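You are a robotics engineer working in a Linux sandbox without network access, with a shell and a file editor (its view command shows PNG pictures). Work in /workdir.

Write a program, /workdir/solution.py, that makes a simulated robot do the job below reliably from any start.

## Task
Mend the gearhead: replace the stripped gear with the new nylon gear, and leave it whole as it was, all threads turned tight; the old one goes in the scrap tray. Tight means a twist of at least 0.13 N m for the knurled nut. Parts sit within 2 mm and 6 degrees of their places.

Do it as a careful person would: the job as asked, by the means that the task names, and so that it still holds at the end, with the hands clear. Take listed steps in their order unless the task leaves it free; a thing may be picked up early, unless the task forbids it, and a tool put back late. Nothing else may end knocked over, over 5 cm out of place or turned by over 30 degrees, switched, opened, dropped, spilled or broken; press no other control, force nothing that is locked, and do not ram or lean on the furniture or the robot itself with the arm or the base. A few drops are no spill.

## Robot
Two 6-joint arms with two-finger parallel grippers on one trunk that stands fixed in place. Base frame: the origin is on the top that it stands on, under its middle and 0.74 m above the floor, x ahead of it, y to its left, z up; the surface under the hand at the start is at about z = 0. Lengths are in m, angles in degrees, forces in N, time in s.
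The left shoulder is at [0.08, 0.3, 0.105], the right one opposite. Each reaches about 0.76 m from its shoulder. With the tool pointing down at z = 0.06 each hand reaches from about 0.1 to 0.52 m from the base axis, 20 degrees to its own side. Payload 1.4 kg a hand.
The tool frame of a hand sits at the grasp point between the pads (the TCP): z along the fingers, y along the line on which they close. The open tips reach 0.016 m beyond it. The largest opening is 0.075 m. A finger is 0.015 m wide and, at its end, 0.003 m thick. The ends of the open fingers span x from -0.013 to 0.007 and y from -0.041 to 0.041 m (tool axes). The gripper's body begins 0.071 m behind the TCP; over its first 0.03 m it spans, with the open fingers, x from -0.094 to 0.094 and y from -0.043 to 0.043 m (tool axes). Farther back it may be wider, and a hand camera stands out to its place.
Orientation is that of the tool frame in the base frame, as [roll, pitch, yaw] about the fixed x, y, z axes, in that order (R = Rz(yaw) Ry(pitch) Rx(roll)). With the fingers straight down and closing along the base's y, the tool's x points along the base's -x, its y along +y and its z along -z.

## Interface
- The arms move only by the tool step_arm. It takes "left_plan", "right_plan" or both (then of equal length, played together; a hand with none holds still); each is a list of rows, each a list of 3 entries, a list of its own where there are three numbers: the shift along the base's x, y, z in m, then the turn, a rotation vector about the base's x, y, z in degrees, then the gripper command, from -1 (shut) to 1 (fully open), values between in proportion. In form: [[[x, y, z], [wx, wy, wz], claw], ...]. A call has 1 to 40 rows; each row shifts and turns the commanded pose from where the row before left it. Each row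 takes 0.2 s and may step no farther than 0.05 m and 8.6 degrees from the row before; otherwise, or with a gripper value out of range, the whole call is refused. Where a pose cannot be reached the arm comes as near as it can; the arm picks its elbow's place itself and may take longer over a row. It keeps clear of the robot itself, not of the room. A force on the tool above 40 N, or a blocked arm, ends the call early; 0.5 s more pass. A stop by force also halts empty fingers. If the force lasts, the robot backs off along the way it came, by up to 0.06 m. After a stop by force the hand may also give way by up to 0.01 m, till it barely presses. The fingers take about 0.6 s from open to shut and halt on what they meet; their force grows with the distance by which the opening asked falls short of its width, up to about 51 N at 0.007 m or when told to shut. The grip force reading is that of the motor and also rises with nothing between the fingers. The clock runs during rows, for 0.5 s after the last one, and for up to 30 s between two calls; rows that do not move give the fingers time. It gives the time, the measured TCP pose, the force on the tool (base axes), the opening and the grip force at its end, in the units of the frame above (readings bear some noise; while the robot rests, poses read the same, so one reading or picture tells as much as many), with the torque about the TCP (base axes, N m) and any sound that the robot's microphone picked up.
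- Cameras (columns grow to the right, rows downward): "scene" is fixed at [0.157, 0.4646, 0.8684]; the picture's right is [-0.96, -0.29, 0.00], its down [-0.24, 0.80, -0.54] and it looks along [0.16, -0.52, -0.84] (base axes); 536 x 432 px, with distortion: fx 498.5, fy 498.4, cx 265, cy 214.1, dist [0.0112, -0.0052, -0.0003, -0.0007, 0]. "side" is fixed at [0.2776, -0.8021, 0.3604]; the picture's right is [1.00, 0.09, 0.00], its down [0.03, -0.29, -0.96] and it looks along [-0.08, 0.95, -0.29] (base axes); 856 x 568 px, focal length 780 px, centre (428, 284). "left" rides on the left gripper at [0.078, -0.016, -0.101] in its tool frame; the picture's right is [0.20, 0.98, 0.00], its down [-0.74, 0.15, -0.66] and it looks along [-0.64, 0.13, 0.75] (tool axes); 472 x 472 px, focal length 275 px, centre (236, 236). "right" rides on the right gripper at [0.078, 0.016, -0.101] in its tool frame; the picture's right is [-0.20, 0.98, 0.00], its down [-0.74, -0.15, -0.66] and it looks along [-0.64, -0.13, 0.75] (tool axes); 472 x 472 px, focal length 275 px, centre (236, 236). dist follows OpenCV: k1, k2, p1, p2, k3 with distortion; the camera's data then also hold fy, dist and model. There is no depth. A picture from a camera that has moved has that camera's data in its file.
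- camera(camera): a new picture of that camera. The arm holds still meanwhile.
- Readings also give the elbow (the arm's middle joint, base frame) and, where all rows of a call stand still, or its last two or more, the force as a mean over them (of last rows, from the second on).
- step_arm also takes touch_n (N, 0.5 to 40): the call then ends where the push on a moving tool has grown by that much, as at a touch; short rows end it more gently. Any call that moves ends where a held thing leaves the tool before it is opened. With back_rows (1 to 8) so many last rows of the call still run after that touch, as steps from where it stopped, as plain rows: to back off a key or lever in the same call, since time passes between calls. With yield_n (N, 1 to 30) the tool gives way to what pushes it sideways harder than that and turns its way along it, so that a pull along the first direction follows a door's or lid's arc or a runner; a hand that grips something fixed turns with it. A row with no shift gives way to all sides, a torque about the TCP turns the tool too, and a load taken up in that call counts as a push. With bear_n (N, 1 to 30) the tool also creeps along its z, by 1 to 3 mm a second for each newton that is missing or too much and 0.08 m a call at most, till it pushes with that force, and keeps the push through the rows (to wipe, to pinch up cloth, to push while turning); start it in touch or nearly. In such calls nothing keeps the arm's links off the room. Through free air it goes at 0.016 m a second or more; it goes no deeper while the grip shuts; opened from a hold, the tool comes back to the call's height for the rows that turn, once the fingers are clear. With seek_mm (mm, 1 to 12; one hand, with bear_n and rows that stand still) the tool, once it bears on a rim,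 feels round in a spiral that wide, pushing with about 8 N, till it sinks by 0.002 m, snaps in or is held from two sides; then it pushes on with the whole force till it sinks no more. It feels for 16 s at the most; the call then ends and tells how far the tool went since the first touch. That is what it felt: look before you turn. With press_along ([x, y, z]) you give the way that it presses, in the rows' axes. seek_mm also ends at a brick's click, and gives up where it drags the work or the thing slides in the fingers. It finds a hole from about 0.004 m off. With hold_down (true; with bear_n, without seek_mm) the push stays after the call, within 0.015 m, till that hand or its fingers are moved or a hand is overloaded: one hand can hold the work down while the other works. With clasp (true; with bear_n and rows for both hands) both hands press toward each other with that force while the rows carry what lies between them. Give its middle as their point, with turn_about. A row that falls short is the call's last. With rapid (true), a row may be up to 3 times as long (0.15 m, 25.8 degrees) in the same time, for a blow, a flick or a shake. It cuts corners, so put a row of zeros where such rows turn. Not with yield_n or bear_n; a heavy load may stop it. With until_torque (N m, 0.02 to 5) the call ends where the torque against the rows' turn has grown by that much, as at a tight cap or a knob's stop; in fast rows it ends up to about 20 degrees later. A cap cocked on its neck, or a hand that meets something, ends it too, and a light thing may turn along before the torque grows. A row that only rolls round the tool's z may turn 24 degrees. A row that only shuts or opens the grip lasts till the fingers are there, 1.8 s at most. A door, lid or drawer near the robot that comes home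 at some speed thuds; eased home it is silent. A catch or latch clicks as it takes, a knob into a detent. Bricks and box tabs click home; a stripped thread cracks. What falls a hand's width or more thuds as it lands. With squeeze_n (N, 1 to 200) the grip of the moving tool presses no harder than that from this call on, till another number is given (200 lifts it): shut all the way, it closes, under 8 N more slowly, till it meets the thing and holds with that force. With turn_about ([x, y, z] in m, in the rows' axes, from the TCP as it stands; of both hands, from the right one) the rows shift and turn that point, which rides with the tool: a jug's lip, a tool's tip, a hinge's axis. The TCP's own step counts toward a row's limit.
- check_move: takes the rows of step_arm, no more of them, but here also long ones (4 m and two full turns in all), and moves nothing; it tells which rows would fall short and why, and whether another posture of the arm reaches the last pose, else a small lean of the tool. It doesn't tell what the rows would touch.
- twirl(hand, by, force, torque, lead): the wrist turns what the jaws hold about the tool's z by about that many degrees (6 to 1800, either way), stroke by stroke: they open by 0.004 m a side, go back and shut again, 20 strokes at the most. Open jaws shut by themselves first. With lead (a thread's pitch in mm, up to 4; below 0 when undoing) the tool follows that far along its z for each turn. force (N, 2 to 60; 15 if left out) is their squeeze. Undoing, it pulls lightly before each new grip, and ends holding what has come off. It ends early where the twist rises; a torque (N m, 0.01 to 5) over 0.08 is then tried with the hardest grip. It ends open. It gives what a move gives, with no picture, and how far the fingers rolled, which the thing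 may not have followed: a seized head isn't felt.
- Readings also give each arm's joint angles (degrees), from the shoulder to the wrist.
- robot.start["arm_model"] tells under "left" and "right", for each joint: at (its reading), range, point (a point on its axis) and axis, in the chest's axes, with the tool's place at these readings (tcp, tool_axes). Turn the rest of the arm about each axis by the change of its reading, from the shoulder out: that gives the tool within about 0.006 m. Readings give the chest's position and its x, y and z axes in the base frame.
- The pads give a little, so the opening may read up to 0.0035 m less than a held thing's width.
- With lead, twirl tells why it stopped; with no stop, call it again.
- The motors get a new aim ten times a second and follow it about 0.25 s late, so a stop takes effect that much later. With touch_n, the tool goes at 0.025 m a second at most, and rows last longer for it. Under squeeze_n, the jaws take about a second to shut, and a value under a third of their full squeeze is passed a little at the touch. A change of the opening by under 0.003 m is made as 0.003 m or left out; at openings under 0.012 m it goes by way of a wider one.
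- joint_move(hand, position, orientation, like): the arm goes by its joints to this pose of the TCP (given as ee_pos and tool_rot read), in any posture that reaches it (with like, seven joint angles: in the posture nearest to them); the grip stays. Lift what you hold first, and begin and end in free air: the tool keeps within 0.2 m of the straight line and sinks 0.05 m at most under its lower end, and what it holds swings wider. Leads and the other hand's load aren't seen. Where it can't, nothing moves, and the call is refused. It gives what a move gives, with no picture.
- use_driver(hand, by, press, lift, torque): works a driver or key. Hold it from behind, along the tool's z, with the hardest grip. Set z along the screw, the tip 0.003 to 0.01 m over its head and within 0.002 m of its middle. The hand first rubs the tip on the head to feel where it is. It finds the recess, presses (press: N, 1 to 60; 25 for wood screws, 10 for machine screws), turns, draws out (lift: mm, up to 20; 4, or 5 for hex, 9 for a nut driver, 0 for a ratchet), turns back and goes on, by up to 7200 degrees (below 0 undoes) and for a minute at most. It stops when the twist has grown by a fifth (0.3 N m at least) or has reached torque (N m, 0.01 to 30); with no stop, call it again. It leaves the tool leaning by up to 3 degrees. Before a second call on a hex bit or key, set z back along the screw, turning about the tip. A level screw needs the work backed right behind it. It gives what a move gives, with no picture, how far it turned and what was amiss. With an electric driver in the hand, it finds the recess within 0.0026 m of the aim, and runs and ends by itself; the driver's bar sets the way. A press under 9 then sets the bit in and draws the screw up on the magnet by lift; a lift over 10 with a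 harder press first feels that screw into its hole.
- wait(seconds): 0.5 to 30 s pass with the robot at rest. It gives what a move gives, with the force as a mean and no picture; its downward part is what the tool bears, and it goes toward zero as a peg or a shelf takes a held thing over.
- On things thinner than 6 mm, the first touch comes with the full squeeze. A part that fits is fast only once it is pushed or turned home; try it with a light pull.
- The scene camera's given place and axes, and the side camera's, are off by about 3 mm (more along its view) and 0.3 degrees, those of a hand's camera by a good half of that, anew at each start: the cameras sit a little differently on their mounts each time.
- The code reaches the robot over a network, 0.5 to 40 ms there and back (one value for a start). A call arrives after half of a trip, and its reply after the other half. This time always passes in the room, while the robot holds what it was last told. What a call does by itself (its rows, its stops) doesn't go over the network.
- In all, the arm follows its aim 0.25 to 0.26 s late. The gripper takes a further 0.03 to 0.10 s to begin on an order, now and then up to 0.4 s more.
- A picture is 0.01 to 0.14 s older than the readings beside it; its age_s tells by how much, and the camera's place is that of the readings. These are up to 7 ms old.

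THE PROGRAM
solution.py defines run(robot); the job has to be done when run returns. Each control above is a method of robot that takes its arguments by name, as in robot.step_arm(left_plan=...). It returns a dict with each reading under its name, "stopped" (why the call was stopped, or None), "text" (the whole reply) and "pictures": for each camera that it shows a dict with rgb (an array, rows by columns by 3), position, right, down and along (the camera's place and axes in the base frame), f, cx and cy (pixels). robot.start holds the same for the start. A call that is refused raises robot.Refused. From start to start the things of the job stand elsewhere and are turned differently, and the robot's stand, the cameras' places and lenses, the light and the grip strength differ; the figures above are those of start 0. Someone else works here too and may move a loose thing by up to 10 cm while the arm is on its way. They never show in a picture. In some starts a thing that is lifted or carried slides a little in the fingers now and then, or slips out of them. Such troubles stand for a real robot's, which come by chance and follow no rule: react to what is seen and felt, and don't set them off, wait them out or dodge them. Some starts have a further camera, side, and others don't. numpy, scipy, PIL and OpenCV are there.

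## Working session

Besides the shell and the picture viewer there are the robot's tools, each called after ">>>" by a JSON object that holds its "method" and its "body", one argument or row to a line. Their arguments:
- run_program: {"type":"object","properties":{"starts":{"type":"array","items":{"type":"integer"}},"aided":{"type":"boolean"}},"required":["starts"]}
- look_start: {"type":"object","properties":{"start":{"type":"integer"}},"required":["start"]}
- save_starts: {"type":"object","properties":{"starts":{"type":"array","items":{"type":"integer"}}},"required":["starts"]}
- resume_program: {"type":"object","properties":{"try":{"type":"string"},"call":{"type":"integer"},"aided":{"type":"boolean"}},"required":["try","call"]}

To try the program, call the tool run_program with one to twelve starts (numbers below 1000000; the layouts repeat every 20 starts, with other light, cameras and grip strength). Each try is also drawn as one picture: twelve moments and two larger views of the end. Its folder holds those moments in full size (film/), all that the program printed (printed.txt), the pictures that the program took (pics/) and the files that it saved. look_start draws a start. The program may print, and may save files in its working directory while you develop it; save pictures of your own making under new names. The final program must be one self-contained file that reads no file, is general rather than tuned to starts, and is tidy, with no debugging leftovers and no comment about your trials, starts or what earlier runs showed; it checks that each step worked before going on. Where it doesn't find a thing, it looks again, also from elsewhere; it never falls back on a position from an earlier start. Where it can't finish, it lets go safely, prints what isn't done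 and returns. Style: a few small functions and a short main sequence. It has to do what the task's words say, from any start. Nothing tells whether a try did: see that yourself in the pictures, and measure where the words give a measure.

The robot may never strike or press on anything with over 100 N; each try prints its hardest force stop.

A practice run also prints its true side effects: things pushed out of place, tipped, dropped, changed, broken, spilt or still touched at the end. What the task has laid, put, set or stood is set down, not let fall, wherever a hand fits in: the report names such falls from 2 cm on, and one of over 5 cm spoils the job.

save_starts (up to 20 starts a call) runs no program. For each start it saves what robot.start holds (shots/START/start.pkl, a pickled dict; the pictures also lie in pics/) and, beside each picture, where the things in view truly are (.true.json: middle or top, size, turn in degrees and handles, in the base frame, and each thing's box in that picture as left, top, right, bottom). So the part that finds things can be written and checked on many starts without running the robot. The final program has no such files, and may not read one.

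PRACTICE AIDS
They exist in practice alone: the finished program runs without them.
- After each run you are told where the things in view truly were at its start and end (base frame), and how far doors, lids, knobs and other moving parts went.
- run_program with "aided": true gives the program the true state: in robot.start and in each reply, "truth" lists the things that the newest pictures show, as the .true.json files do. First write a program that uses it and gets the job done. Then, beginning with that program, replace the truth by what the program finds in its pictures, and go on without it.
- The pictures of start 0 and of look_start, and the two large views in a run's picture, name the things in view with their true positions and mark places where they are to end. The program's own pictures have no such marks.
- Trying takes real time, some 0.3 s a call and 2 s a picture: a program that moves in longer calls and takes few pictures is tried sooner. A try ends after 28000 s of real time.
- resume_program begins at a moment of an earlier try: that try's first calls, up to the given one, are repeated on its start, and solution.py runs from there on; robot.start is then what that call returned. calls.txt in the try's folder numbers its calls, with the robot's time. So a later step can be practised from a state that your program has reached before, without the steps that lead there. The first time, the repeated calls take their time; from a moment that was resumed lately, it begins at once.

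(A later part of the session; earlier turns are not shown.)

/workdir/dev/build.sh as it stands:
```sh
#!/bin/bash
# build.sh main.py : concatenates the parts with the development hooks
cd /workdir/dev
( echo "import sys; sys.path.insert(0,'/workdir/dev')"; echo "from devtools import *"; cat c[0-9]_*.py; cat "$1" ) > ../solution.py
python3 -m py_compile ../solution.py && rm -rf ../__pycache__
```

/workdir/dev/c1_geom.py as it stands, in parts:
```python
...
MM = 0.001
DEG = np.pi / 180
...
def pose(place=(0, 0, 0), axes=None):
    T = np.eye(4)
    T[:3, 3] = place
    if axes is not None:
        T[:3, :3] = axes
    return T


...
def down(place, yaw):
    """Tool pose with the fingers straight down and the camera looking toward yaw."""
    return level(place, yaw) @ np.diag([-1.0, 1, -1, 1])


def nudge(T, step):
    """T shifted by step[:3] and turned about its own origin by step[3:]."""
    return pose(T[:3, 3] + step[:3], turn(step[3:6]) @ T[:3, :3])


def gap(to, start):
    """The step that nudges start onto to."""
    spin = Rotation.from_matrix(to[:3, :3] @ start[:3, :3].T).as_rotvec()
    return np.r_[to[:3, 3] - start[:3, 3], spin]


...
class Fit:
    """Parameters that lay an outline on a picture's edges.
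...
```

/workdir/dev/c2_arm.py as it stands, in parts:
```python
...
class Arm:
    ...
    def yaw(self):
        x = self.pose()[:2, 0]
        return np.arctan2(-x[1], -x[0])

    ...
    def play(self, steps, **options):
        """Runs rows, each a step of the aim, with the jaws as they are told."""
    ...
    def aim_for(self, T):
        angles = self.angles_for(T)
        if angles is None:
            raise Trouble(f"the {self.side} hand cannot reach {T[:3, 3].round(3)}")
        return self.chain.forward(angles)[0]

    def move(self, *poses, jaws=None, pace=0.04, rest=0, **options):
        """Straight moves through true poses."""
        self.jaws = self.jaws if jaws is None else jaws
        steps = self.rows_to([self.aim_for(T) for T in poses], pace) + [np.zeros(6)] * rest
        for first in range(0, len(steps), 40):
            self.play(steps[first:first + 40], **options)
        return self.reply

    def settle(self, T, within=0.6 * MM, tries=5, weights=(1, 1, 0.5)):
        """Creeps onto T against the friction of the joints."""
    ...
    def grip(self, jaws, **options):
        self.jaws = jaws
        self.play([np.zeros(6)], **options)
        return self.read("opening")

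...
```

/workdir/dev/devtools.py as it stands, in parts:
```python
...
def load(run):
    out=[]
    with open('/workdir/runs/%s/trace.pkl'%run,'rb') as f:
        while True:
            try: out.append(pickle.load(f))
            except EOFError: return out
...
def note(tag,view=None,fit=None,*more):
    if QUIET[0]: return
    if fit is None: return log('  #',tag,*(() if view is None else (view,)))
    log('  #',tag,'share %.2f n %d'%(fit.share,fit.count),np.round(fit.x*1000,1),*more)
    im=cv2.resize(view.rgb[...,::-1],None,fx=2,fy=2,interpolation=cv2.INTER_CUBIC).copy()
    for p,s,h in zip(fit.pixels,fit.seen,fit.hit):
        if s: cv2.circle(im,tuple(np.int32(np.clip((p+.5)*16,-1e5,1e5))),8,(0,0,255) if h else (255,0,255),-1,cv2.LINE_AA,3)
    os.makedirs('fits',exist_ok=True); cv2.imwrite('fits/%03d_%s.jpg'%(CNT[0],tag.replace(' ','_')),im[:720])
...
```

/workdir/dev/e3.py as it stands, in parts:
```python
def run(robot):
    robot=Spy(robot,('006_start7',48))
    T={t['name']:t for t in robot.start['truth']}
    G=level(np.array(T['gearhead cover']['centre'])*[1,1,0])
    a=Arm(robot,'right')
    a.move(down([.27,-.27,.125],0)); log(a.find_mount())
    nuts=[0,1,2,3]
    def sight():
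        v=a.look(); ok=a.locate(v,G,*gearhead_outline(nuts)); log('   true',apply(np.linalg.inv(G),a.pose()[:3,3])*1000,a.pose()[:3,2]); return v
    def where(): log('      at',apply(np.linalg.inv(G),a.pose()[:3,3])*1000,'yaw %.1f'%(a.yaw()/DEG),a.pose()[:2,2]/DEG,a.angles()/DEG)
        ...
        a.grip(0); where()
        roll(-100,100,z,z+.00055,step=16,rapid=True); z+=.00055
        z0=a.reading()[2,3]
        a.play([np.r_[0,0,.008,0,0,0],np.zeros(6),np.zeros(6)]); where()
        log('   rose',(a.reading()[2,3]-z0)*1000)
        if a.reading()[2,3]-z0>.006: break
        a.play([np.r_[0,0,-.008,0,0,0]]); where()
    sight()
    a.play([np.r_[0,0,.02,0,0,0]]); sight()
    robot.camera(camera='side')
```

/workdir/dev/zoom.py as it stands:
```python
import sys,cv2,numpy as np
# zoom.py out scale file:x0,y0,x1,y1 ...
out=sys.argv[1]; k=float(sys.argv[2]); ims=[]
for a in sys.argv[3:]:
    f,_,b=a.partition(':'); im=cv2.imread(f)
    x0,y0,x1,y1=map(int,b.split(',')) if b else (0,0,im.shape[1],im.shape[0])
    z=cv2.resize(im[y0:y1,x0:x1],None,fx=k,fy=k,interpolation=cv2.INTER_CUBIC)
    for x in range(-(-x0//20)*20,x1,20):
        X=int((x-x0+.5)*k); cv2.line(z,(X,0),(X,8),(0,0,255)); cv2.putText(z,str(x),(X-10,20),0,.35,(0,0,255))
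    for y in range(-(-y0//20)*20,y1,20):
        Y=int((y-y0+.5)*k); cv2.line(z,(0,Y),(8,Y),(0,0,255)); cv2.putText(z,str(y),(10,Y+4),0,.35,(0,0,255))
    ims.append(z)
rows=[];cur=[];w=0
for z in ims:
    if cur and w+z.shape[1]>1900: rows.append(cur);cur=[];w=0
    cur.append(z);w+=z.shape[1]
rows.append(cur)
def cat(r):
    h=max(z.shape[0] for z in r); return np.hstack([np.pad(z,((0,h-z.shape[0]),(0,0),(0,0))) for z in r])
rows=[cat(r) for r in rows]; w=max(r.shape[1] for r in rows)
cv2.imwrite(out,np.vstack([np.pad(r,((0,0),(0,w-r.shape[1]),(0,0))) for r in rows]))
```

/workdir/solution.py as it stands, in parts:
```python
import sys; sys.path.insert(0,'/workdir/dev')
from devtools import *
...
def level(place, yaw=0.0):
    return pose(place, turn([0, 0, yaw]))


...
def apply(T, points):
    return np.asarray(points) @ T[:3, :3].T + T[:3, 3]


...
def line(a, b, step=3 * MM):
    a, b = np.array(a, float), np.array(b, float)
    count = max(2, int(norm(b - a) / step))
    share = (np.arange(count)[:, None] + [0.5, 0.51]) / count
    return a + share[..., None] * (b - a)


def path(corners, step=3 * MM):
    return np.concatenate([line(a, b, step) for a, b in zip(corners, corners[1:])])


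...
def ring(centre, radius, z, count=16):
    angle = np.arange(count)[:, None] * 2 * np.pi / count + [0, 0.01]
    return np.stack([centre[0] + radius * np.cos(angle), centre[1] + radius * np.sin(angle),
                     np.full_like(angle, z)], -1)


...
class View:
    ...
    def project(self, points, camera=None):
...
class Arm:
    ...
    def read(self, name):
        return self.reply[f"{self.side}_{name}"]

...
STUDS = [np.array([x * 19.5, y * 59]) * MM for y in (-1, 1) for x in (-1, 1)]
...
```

```bash
cd /workdir; cat runs/007_start7/log.txt | cut -c1-170
```

```text
49 step_ r n1 d[0. 0. 0.] w[0. 0. 0.] g27.0  -> t81 [ 301.  -136.4   79.6] F [0.42, -0.56, -0.34] Mz 0.01 o27.8 gf0 
      at [-18.545 -60.532  77.961] yaw 133.1 [ 0.287 -0.585] [ 43.285   3.866 111.11   64.334  90.706 -89.731]
50 step_ r n10 d[ 0.9 -1.4 -0.5] w[   2.3    1.3 -200. ] g27.0 {'rapid': True} -> t83 [ 299.9 -136.    78.4] F [-0.8, 1.1, -1.0] Mz 0.06 o27.8 gf0 
      at [-20.504 -58.783  77.326] yaw -66.1 [-0.452 -0.228] [ 25.748   3.795 111.315  64.601  90.112  91.945]
51 step_ r n1 d[0. 0. 0.] w[0. 0. 0.] g0.0  -> t85 [ 300.8 -135.8   78.1] F [1.16, 0.72, 0.54] Mz 0.02 o17.8 gf19 
      at [-19.607 -58.584  77.006] yaw -66.4 [-0.176 -0.109] [ 25.716   3.682 111.507  64.222  90.125  92.211]
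52 step_ r n13 d[-0.9  1.4  1.1] w[ -2.3  -1.3 200. ] g0.0 {'rapid': True} -> t88 [ 301.1 -136.2   79.6] F [0.5, 1.8, 2.0] Mz -0.06 o17.8 gf19 
     truth: knurled nut [301, -139, 63] t0 y-142
      at [-18.452 -60.322  77.99 ] yaw 132.9 [-0.211 -0.637] [ 43.126   4.293 110.592  64.824  90.404 -89.683]
53 step_ r n3 d[0. 0. 8.] w[0. 0. 0.] g0.0  -> t89 [ 300.3 -136.5   80.2] F [0.87, -1.43, -6.96] Mz 0.01 o17.8 gf19 
      at [-19.243 -60.627  78.598] yaw 133.0 [-0.221 -0.921] [ 43.307   4.269 110.515  65.127  90.603 -89.602]
   rose 0.5999999999999894
54 step_ r n1 d[ 0.  0. -8.] w[0. 0. 0.] g0.0  -> t90 [ 301.  -136.    79.6] F [2.1, 0.9, 2.5] Mz -0.01 o17.8 gf19 
      at [-18.547 -60.129  77.987] yaw 133.0 [-0.143 -0.711] [ 43.226   4.293 110.61   64.807  90.504 -89.683]
55 step_ r n1 d[0. 0. 0.] w[0. 0. 0.] g27.0  -> t91 [ 300.9 -136.    79.6] F [0.73, -0.08, -0.17] Mz -0.01 o27.8 gf0 
     truth: knurled nut [300, -139, 63] t0 y-142
      at [-18.647 -60.13   77.988] yaw 133.0 [-0.142 -0.711] [ 43.24    4.278 110.626  64.806  90.504 -89.67 ]
56 step_ r n10 d[ 0.9 -1.4 -0.6] w[   2.3    1.3 -200. ] g27.0 {'rapid': True} -> t93 [ 298.9 -134.7   79.1] F [3.9, 1.2, 1.4] Mz 0.02 o27.8 gf0 
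      at [-21.491 -57.507  78.02 ] yaw -66.1 [-0.554 -0.499] [ 26.183   3.875 111.031  65.014  90.306  92.38 ]
57 step_ r n1 d[0. 0. 0.] w[0. 0. 0.] g0.0  -> t94 [ 300.1 -134.7   79. ] F [-0.09, 0.58, -0.01] Mz -0.02 o17.4 gf18 
     truth: knurled nut [301, -139, 63] t0 y-142
      at [-20.296 -57.5    77.886] yaw -66.3 [-0.045 -0.166] [ 26.036   3.539 111.436  64.342  90.232  92.43 ]
58 step_ r n13 d[-0.9  1.3  1.1] w[ -2.3  -1.3 200. ] g0.0 {'rapid': True} -> t98 [ 301.8 -136.7   81. ] F [2.4, 1.7, 1.7] Mz -0.06 o17.8 gf18 
     truth: knurled nut [300, -139, 64] t0 y57
      at [-17.741 -60.81   79.347] yaw 133.1 [ 0.501 -0.52 ] [ 43.19    3.712 110.972  64.425  90.805 -89.83 ]
59 step_ r n3 d[0. 0. 8.] w[0. 0. 0.] g0.0  -> t99 [ 301.  -137.3   81.1] F [0.48, -1.98, -7.61] Mz -0.01 o17.4 gf18 
      at [-18.544 -61.407  79.467] yaw 133.0 [ 0.213 -0.652] [ 43.154   3.777 110.856  64.776  90.705 -89.761]
   rose 0.10000000000000286
60 step_ r n1 d[ 0.  0. -8.] w[0. 0. 0.] g0.0  -> t100 [ 301.6 -136.8   80.4] F [2.2, -0.9, 0.6] Mz -0.03 o17.4 gf18 
      at [-17.946 -60.915  78.757] yaw 133.0 [ 0.36  -0.516] [ 43.145   3.794 111.002  64.413  90.706 -89.772]
61 step_ r n1 d[0. 0. 0.] w[0. 0. 0.] g27.0  -> t100 [ 301.6 -136.9   80.4] F [0.09, -1.25, 0.03] Mz 0.04 o27.4 gf0 
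      at [-17.947 -61.014  78.757] yaw 133.0 [ 0.36  -0.516] [ 43.13    3.779 111.018  64.412  90.706 -89.787]
62 step_ r n10 d[ 0.9 -1.4 -0.6] w[   2.3    1.3 -200. ] g27.0 {'rapid': True} -> t103 [ 300.6 -135.    79.2] F [0.0, 1.4, 0.1] Mz 0.06 o27.4 gf0 
      at [-19.794 -57.785  78.125] yaw -66.3 [-0.543 -0.271] [ 25.867   4.047 110.859  64.906  90.11   92.264]
63 step_ r n1 d[0. 0. 0.] w[0. 0. 0.] g0.0  -> t104 [ 300.6 -135.2   79.5] F [0.95, 0.8, 0.12] Mz 0.01 o17.8 gf19 
     truth: knurled nut [301, -139, 64] t0 y57
      at [-19.794 -57.981  78.41 ] yaw -66.5 [-0.36  -0.192] [ 25.838   3.803 111.052  64.757  90.119  92.434]
64 step_ r n13 d[-0.9  1.3  1.1] w[ -2.3  -1.3 200. ] g0.0 {'rapid': True} -> t108 [ 301.5 -136.5   81.2] F [2.8, 2.1, 1.0] Mz -0.06 o17.8 gf19 
     truth: knurled nut [300, -139, 64] t0 y-104
      at [-18.045 -60.601  79.548] yaw 133.1 [ 0.296 -0.299] [ 43.086   3.675 110.909  64.523  90.504 -89.929]
65 step_ r n3 d[0. 0. 8.] w[0. 0. 0.] g0.0  -> t109 [ 300.9 -137.4   81.1] F [-0.11, -2.94, -5.43] Mz 0.0 o17.8 gf19 
     truth: knurled nut [301, -139, 64] t0 y-104
      at [-18.644 -61.507  79.473] yaw 133.1 [ 0.14  -0.719] [ 43.152   3.819 110.81   64.879  90.704 -89.861]
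   rose -0.09999999999998899
66 step_ r n1 d[ 0.  0. -8.] w[0. 0. 0.] g0.0  -> t110 [ 301.4 -136.7   81.1] F [1.7, -0.2, 1.3] Mz -0.04 o17.8 gf19 
     truth: knurled nut [300, -139, 64] t0 y-104
      at [-18.141 -60.809  79.447] yaw 133.1 [ 0.433 -0.447] [ 43.186   3.641 111.005  64.462  90.705 -89.832]
67 step_ r n1 d[0. 0. 0.] w[0. 0. 0.] g27.0  -> t110 [ 301.1 -136.3   81. ] F [0.64, -0.25, 0.03] Mz 0.0 o27.8 gf0 
      at [-18.437 -60.416  79.346] yaw 133.2 [ 0.433 -0.447] [ 43.285   3.64  111.03   64.439  90.705 -89.833]
68 step_ r n10 d[ 0.9 -1.4 -0.6] w[   2.3    1.3 -200. ] g27.0 {'rapid': True} -> t113 [ 299.5 -135.1   79.6] F [2.3, 0.8, 0.8] Mz 0.05 o27.8 gf0 
      at [-20.892 -57.892  78.506] yaw -66.2 [-0.32  -0.284] [ 26.008   3.645 111.18   64.791  90.218  92.303]
69 step_ r n1 d[0. 0. 0.] w[0. 0. 0.] g0.0  -> t114 [ 300.5 -134.9   78.8] F [0.76, 0.61, 0.15] Mz 0.03 o17.8 gf18 
      at [-19.899 -57.696  77.688] yaw -66.4 [-0.044 -0.166] [ 25.966   3.589 111.428  64.299  90.232  92.46 ]
70 step_ r n13 d[-0.9  1.3  1.1] w[ -2.3  -1.3 200. ] g0.0 {'rapid': True} -> t117 [ 301.3 -136.2   80.9] F [3.9, 1.9, 1.1] Mz -0.02 o17.8 gf19 
     truth: knurled nut [300, -139, 65] t1 y94
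      at [-18.245 -60.309  79.29 ] yaw 133.1 [-0.216 -0.777] [ 43.156   4.329 110.27   65.209  90.503 -89.853]
71 step_ r n3 d[0. 0. 8.] w[0. 0. 0.] g0.0  -> t119 [ 301.  -134.5   86.9] F [0.09, -0.88, -1.77] Mz 0.07 o17.8 gf19 
     truth: knurled nut [300, -136, 71] t1 y94
      at [-18.502 -58.564  85.248] yaw 133.3 [ 0.147 -0.58 ] [ 43.501   3.911 109.355  66.143  90.606 -89.712]
   rose 6.000000000000005
72 camera right
  # locate share 0.76 n 229 [ 0.   0.1 -0.1  0.6  0.4  0.9]
   true [-18.56  -58.41   85.245] [ 0.002 -0.01  -1.   ]
73 step_ r n1 d[ 0.  0. 20.] w[0. 0. 0.] g0.0  -> t119 [ 300.5 -135.5  108. ] F [0.5, 0.4, -0.2] Mz 0.0 o17.8 gf19 
     truth: knurled nut [300, -136, 92] t0 y94
74 camera right
  # locate share 0.73 n 249 [ 0.3  0.4  0.   1.8 -1.4  0.6]
   true [-18.562 -58.631 106.387] [ 0.004 -0.005 -1.   ]
75 camera side
```

```bash
cd /workdir; ls -la --time-style=full-iso runs/007_start7 runs/007_start7/pics | head -40; python3 dev/zoom.py pics/z1.png 2.5 $(ls runs/007_start7/pics/*right.png | tail -1):100,40,472,340 $(ls runs/007_start7/pics/*side.png | tail -1):360,250,620,450
```

```text
runs/007_start7:
total 14748
drwxr-xr-x  5 agent agent     4096 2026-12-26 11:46:44.939499381 +0000 .
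drwxr-xr-x 13 agent agent     4096 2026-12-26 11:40:38.579481867 +0000 ..
-rw-r--r--  1 agent agent     1391 1970-01-01 00:00:00.000000000 +0000 calls.txt
drwxr-xr-x  2 agent agent     4096 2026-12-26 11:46:44.915499380 +0000 film
-rw-r--r--  1 agent agent  1189127 1970-01-01 00:00:00.000000000 +0000 film.png
drwxr-xr-x  2 agent agent     4096 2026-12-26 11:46:00.591497261 +0000 fits
-rw-r--r--  1 agent agent     6510 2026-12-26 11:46:03.075497380 +0000 log.txt
drwxr-xr-x  2 agent agent     4096 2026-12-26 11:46:03.047497379 +0000 pics
-rw-r--r--  1 agent agent        0 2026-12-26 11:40:39.333613294 +0000 printed.txt
-rw-r--r--  1 agent agent    20829 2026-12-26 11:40:38.595481868 +0000 solution.py
-rw-r--r--  1 agent agent 13852023 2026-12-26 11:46:03.075497380 +0000 trace.pkl

runs/007_start7/pics:
total 1508
drwxr-xr-x 2 agent agent   4096 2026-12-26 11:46:03.047497379 +0000 .
drwxr-xr-x 5 agent agent   4096 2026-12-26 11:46:44.939499381 +0000 ..
-rw-r--r-- 1 agent agent    202 1970-01-01 00:00:00.000000000 +0000 060_right.json
-rw-r--r-- 1 agent agent 257049 1970-01-01 00:00:00.000000000 +0000 060_right.png
-rw-r--r-- 1 agent agent    201 1970-01-01 00:00:00.000000000 +0000 090_right.json
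-rw-r--r-- 1 agent agent 255623 1970-01-01 00:00:00.000000000 +0000 090_right.png
-rw-r--r-- 1 agent agent    203 1970-01-01 00:00:00.000000000 +0000 092_right.json
-rw-r--r-- 1 agent agent 258814 1970-01-01 00:00:00.000000000 +0000 092_right.png
-rw-r--r-- 1 agent agent    197 1970-01-01 00:00:00.000000000 +0000 093_side.json
-rw-r--r-- 1 agent agent 739069 1970-01-01 00:00:00.000000000 +0000 093_side.png
```

View /workdir/pics/z1.png

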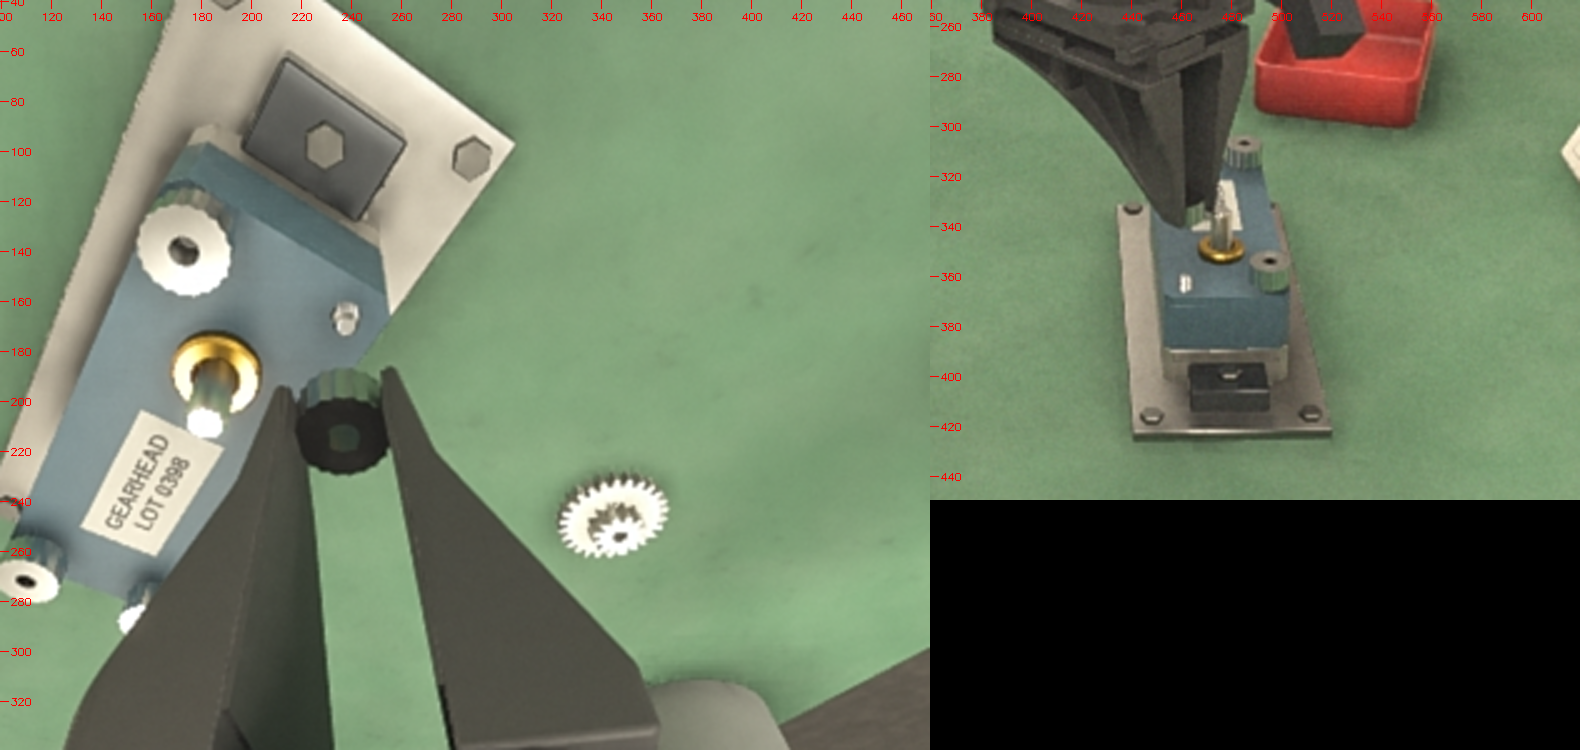

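```bash
cd /workdir/dev; cat > off.py <<'E'
"""offline replay of a run: gives the module namespace and all views with their final poses"""
import sys,os,pickle,numpy as np,cv2
sys.path.insert(0,'/workdir/dev')
import devtools
class Done(BaseException): pass
def replay(run,src=None):
    tr=devtools.load(run); ns={}
    os.makedirs('/tmp/off',exist_ok=True); os.chdir('/tmp/off')
    exec(compile(open(src or '/workdir/runs/%s/solution.py'%run).read(),'sol','exec'),ns)
    views={}; arms={}
    V=ns['View']; old=V.__init__
    def init(s,*a,**k):
        old(s,*a,**k); views[devtools.CNT[0]]=s
    V.__init__=init
    A=ns['Arm']; olda=A.__init__
    def inita(s,*a,**k):
        olda(s,*a,**k); arms[s.side]=s
    A.__init__=inita
    class R:
        start=tr[0][2]
        class Refused(Exception): pass
        def __getattr__(s,n): raise Done()
    S=devtools.Spy
    ns['Spy']=lambda r,rep=None:S(r,(run,len(tr)))
    devtools.CNT[0]=0
    try: ns['run'](R())
    except Done: pass
    V.__init__=old; A.__init__=olda
    os.chdir('/workdir')
    return ns,views,arms,tr
def draw(view,pts,crop,k,out=None,col=(0,0,255)):
    x0,y0,x1,y1=crop
    im=cv2.resize(view.rgb[y0:y1,x0:x1,::-1],None,fx=k,fy=k,interpolation=cv2.INTER_CUBIC).copy()
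    if pts is not None:
        for p in view.project(np.reshape(pts,(-1,3))):
            cv2.circle(im,tuple(np.int32(np.clip((p-[x0,y0]+.5)*k*8,-1e5,1e5))),10,col,-1,cv2.LINE_AA,3)
    if out: cv2.imwrite(out,im)
    return im
def ortho(view,frame,z,box,k=8):
    "top view of the plane at height z; box in mm x0,x1,y0,y1; x to the right, y up"
    x0,x1,y0,y1=box
    X,Y=np.meshgrid(np.arange(x0,x1,1/k),np.arange(y1,y0,-1/k))
    P=np.stack([X,Y,np.full_like(X,z)],-1)/1000@frame[:3,:3].T+frame[:3,3]
    uv=view.project(P).astype(np.float32)
    im=cv2.remap(view.rgb[...,::-1].copy(),uv[...,0],uv[...,1],cv2.INTER_CUBIC)
    for x in range(-(-x0//10)*10,x1,10):
        cv2.line(im,(int((x-x0)*k),0),(int((x-x0)*k),8),(0,0,255)); cv2.putText(im,str(x),(int((x-x0)*k)-8,20),0,.35,(0,0,255))
    for y in range(-(-y0//10)*10,y1,10):
        cv2.line(im,(0,int((y1-y)*k)),(8,int((y1-y)*k)),(0,0,255)); cv2.putText(im,str(y),(10,int((y1-y)*k)+4),0,.35,(0,0,255))
    return im
def tile(ims,out,W=1900):
    rows=[];cur=[];w=0
    for z in ims:
        if cur and w+z.shape[1]>W: rows.append(cur);cur=[];w=0
        cur.append(z);w+=z.shape[1]
    rows.append(cur)
    def cat(r):
        h=max(z.shape[0] for z in r); return np.hstack([np.pad(z,((0,h-z.shape[0]),(0,0),(0,0))) for z in r])
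    rows=[cat(r) for r in rows]; w=max(r.shape[1] for r in rows)
    cv2.imwrite(out,np.vstack([np.pad(r,((0,0),(0,w-r.shape[1]),(0,0))) for r in rows]))
E
cat > /tmp/a.py <<'E'
import sys; sys.path.insert(0,'/workdir/dev')
from off import *
ns,views,arms,tr=replay('007_start7'); globals().update({k:v for k,v in ns.items() if k[0]!='_'})
print(views.keys())
G=level([.32,-.08,0]); a=arms['right']
ims=[]
v=views[74]
pts=np.concatenate([ring(STUDS[0],.0025,.053,12),ring(STUDS[0],.0025,.059,12),ring(STUDS[1],.0094,.066,20),ring(STUDS[1],.003,.066,10)])[:,0]
ims.append(draw(v,None,(150,110,270,240),7)); ims.append(draw(v,apply(G,pts),(150,110,270,240),7))
tile(ims,'/workdir/pics/z1.png')
E
python3 /tmp/a.py
```

```text
dict_keys([0, 2, 4, 6, 14, 16, 23, 28, 33, 38, 43, 48, 72, 74])
```

View /workdir/pics/z1.png

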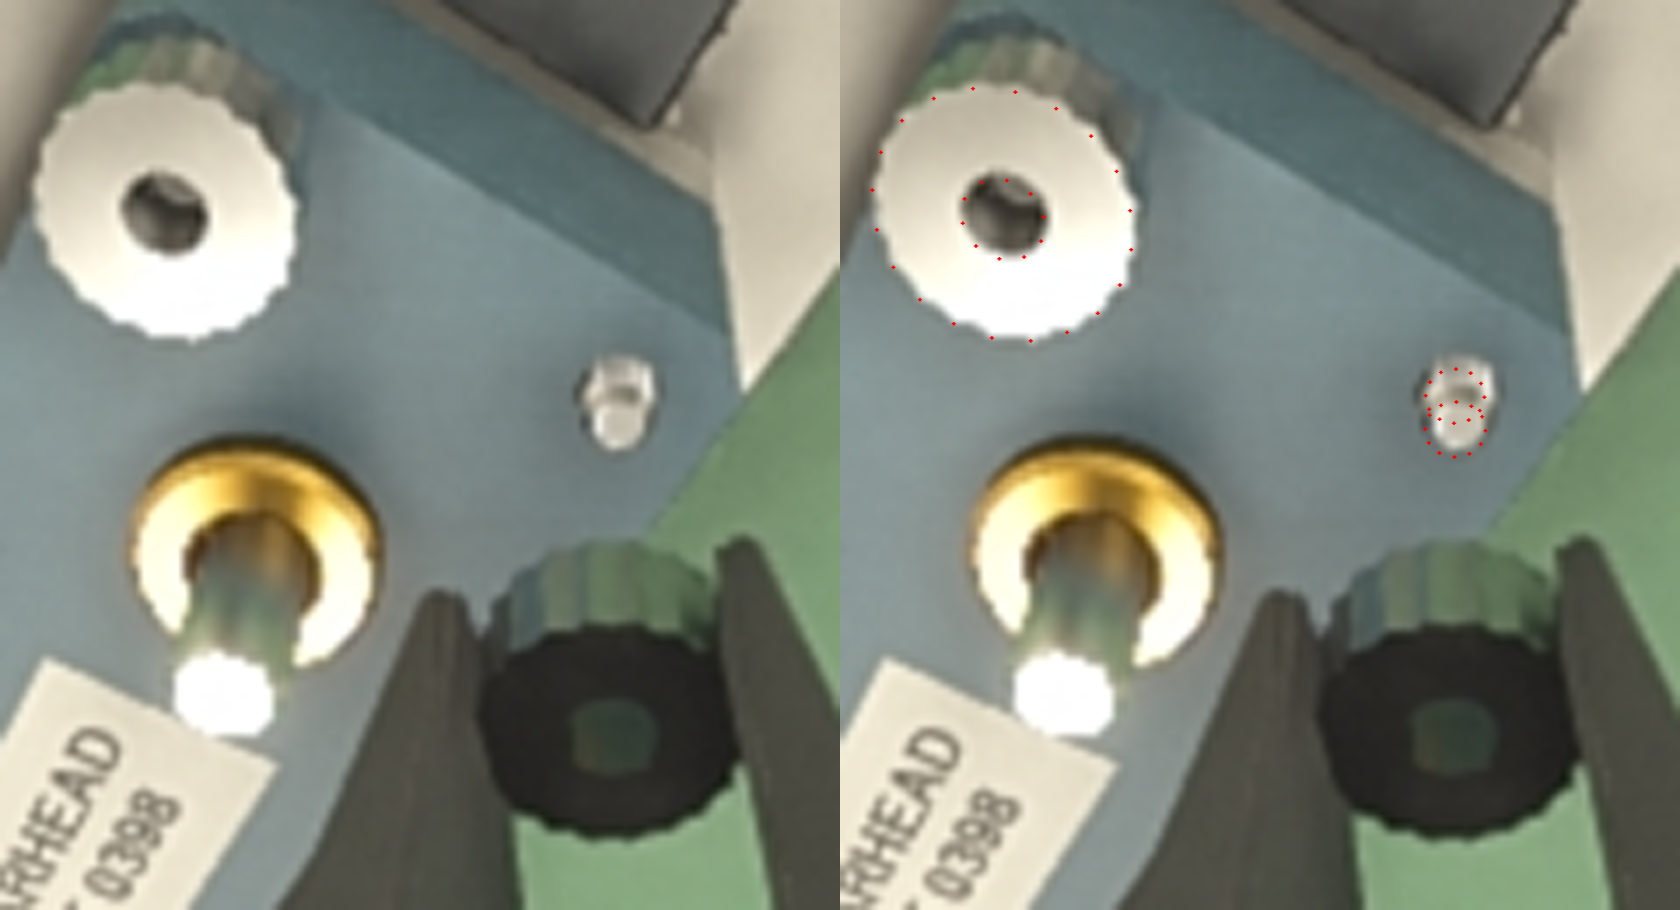

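```bash
cd /workdir/dev; python3 - <<'E'
s=open('e3.py').read()
s=s.replace("('006_start7',48)","('007_start7',74)")
s=s.replace("    a.play([np.r_[0,0,.02,0,0,0]]); sight()\n    robot.camera(camera='side')\n","""    a.play([np.r_[0,0,.02,0,0,0]]); v=sight()
    def held(v,guess):
        out=np.concatenate([ring((0,0),.0094,.013,28),ring((0,0),.003,.013,12),ring((0,0),.0094,0,28)])
        eye=apply(np.linalg.inv(guess),a.mount[:3,3])
        vis=(out[:,0,2]>0)|((out[:,0,:2]*(eye[:2]-out[:,0,:2])).sum(1)>0)
        f=Fit(v,lambda x:v.project(apply(nudge(guess,x),out),a.mount),lambda x:vis,np.diag(np.array([.002,.0005,.001,.005,.02,.001])**2),(5,3,2,1.5,1.5))
        note('held',v,f); return nudge(guess,f.x)
    H=held(v,pose([0,0,.0215],np.diag([-1.,1,-1]))); log(H)
    off=H[:3,3]
    def tool(z,y): return down(p+[0,0,z],yaw+y*DEG)@pose(-off)
    a.move(tool(.064,100),pace=.01); a.settle(tool(.064,100),.4*MM); sight(); a.settle(tool(.064,100),.4*MM); where()
    for k in range(5):
        a.play([np.r_[0,0,-.002,0,0,0],np.zeros(6),np.zeros(6)]); log('   nut',apply(np.linalg.inv(G)@a.pose(),off)*1000)
    def turnnut(y0,y1,z0,z1,step=16,**kw):
        n=int(abs(y1-y0)/step)+1
        aims=[a.aim_for(tool(z0+(z1-z0)*k/n,y0+(y1-y0)*k/n)) for k in range(1,n+1)]
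        a.play([gap(b,c) for b,c in zip(aims,[a.aim]+aims)]+[np.zeros(6)]*2,rapid=True,**kw); log('   nut',apply(np.linalg.inv(G)@a.pose(),off)*1000,'yaw %.1f'%(a.yaw()/DEG-yaw/DEG))
    z=.058
    turnnut(100,-100,.055,.0545)
    a.play([np.r_[0,0,.008,0,0,0],np.zeros(6),np.zeros(6)]); log('   nut',apply(np.linalg.inv(G)@a.pose(),off)*1000)
    a.move(tool(z,-100))
    for i in range(12):
        a.grip(.027)
        turnnut(-100,100,z,z,24)
        a.grip(0,squeeze_n=10 if i<10 else 20)
        if i<7: turnnut(100,-100,z-.001,z-.0015)
        else:
            for y in range(100,-100,-50): turnnut(y,y-50,z-.001,z-.001)
        z=max(z-.00055,.053)
    sight()
""")
open('e4.py','w').write(s)
E
./build.sh e4.py
```

```text
(no output)
```

>>> {"method": "resume_program", "body": {
  "try": "007_start7",
  "call": 74,
  "aided": true
}}

```text
start 7: the program ran to its end; ended at 264 s after 84 calls; force stops 0; side effects: gh nut is still touched; picture: runs/008_start7/film.png
truly, at the start (base frame, m): gearhead cover middle [0.32, -0.08, 0.041], turned -90.0 degrees; new nylon gear middle [0.152, -0.1, 0.008], turned 56.0 degrees; output gear middle [0.32, -0.11, 0.051], turned -90.0 degrees; knurled nut middle [0.3, -0.021, 0.06], turned -90.0 degrees; knurled nut middle [0.34, -0.021, 0.06], turned -90.0 degrees; knurled nut middle [0.3, -0.139, 0.06], turned -90.0 degrees; knurled nut middle [0.339, -0.139, 0.06], turned -90.0 degrees; scrap top [0.428, 0.192, 0.004], turned -107.0 degrees; scrap tray middle [0.428, 0.192, 0.018], turned -107.0 degrees; parts tray middle [0.39, -0.41, 0.01], turned -90.0 degrees; gearhead leaflet middle [0.647, -0.122, 0.133], turned -86.0 degrees; taped stock carton middle [0.695, -0.53, 0.055], turned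 -94.0 degrees
truly, at the end (base frame, m): gearhead cover middle [0.32, -0.08, 0.041], turned -90.0 degrees; new nylon gear middle [0.152, -0.1, 0.008], turned 56.0 degrees; output gear middle [0.32, -0.11, 0.051], turned -98.0 degrees; knurled nut middle [0.3, -0.021, 0.06], turned -90.0 degrees; knurled nut middle [0.339, -0.021, 0.06], turned -90.0 degrees; knurled nut middle [0.3, -0.139, 0.059], turned -177.0 degrees; knurled nut middle [0.339, -0.139, 0.06], turned -90.0 degrees; scrap top [0.428, 0.192, 0.004], turned -107.0 degrees; scrap tray middle [0.428, 0.192, 0.018], turned -107.0 degrees; parts tray middle [0.39, -0.41, 0.01], turned -90.0 degrees; gearhead leaflet middle [0.647, -0.122, 0.133], turned -86.0 degrees
```

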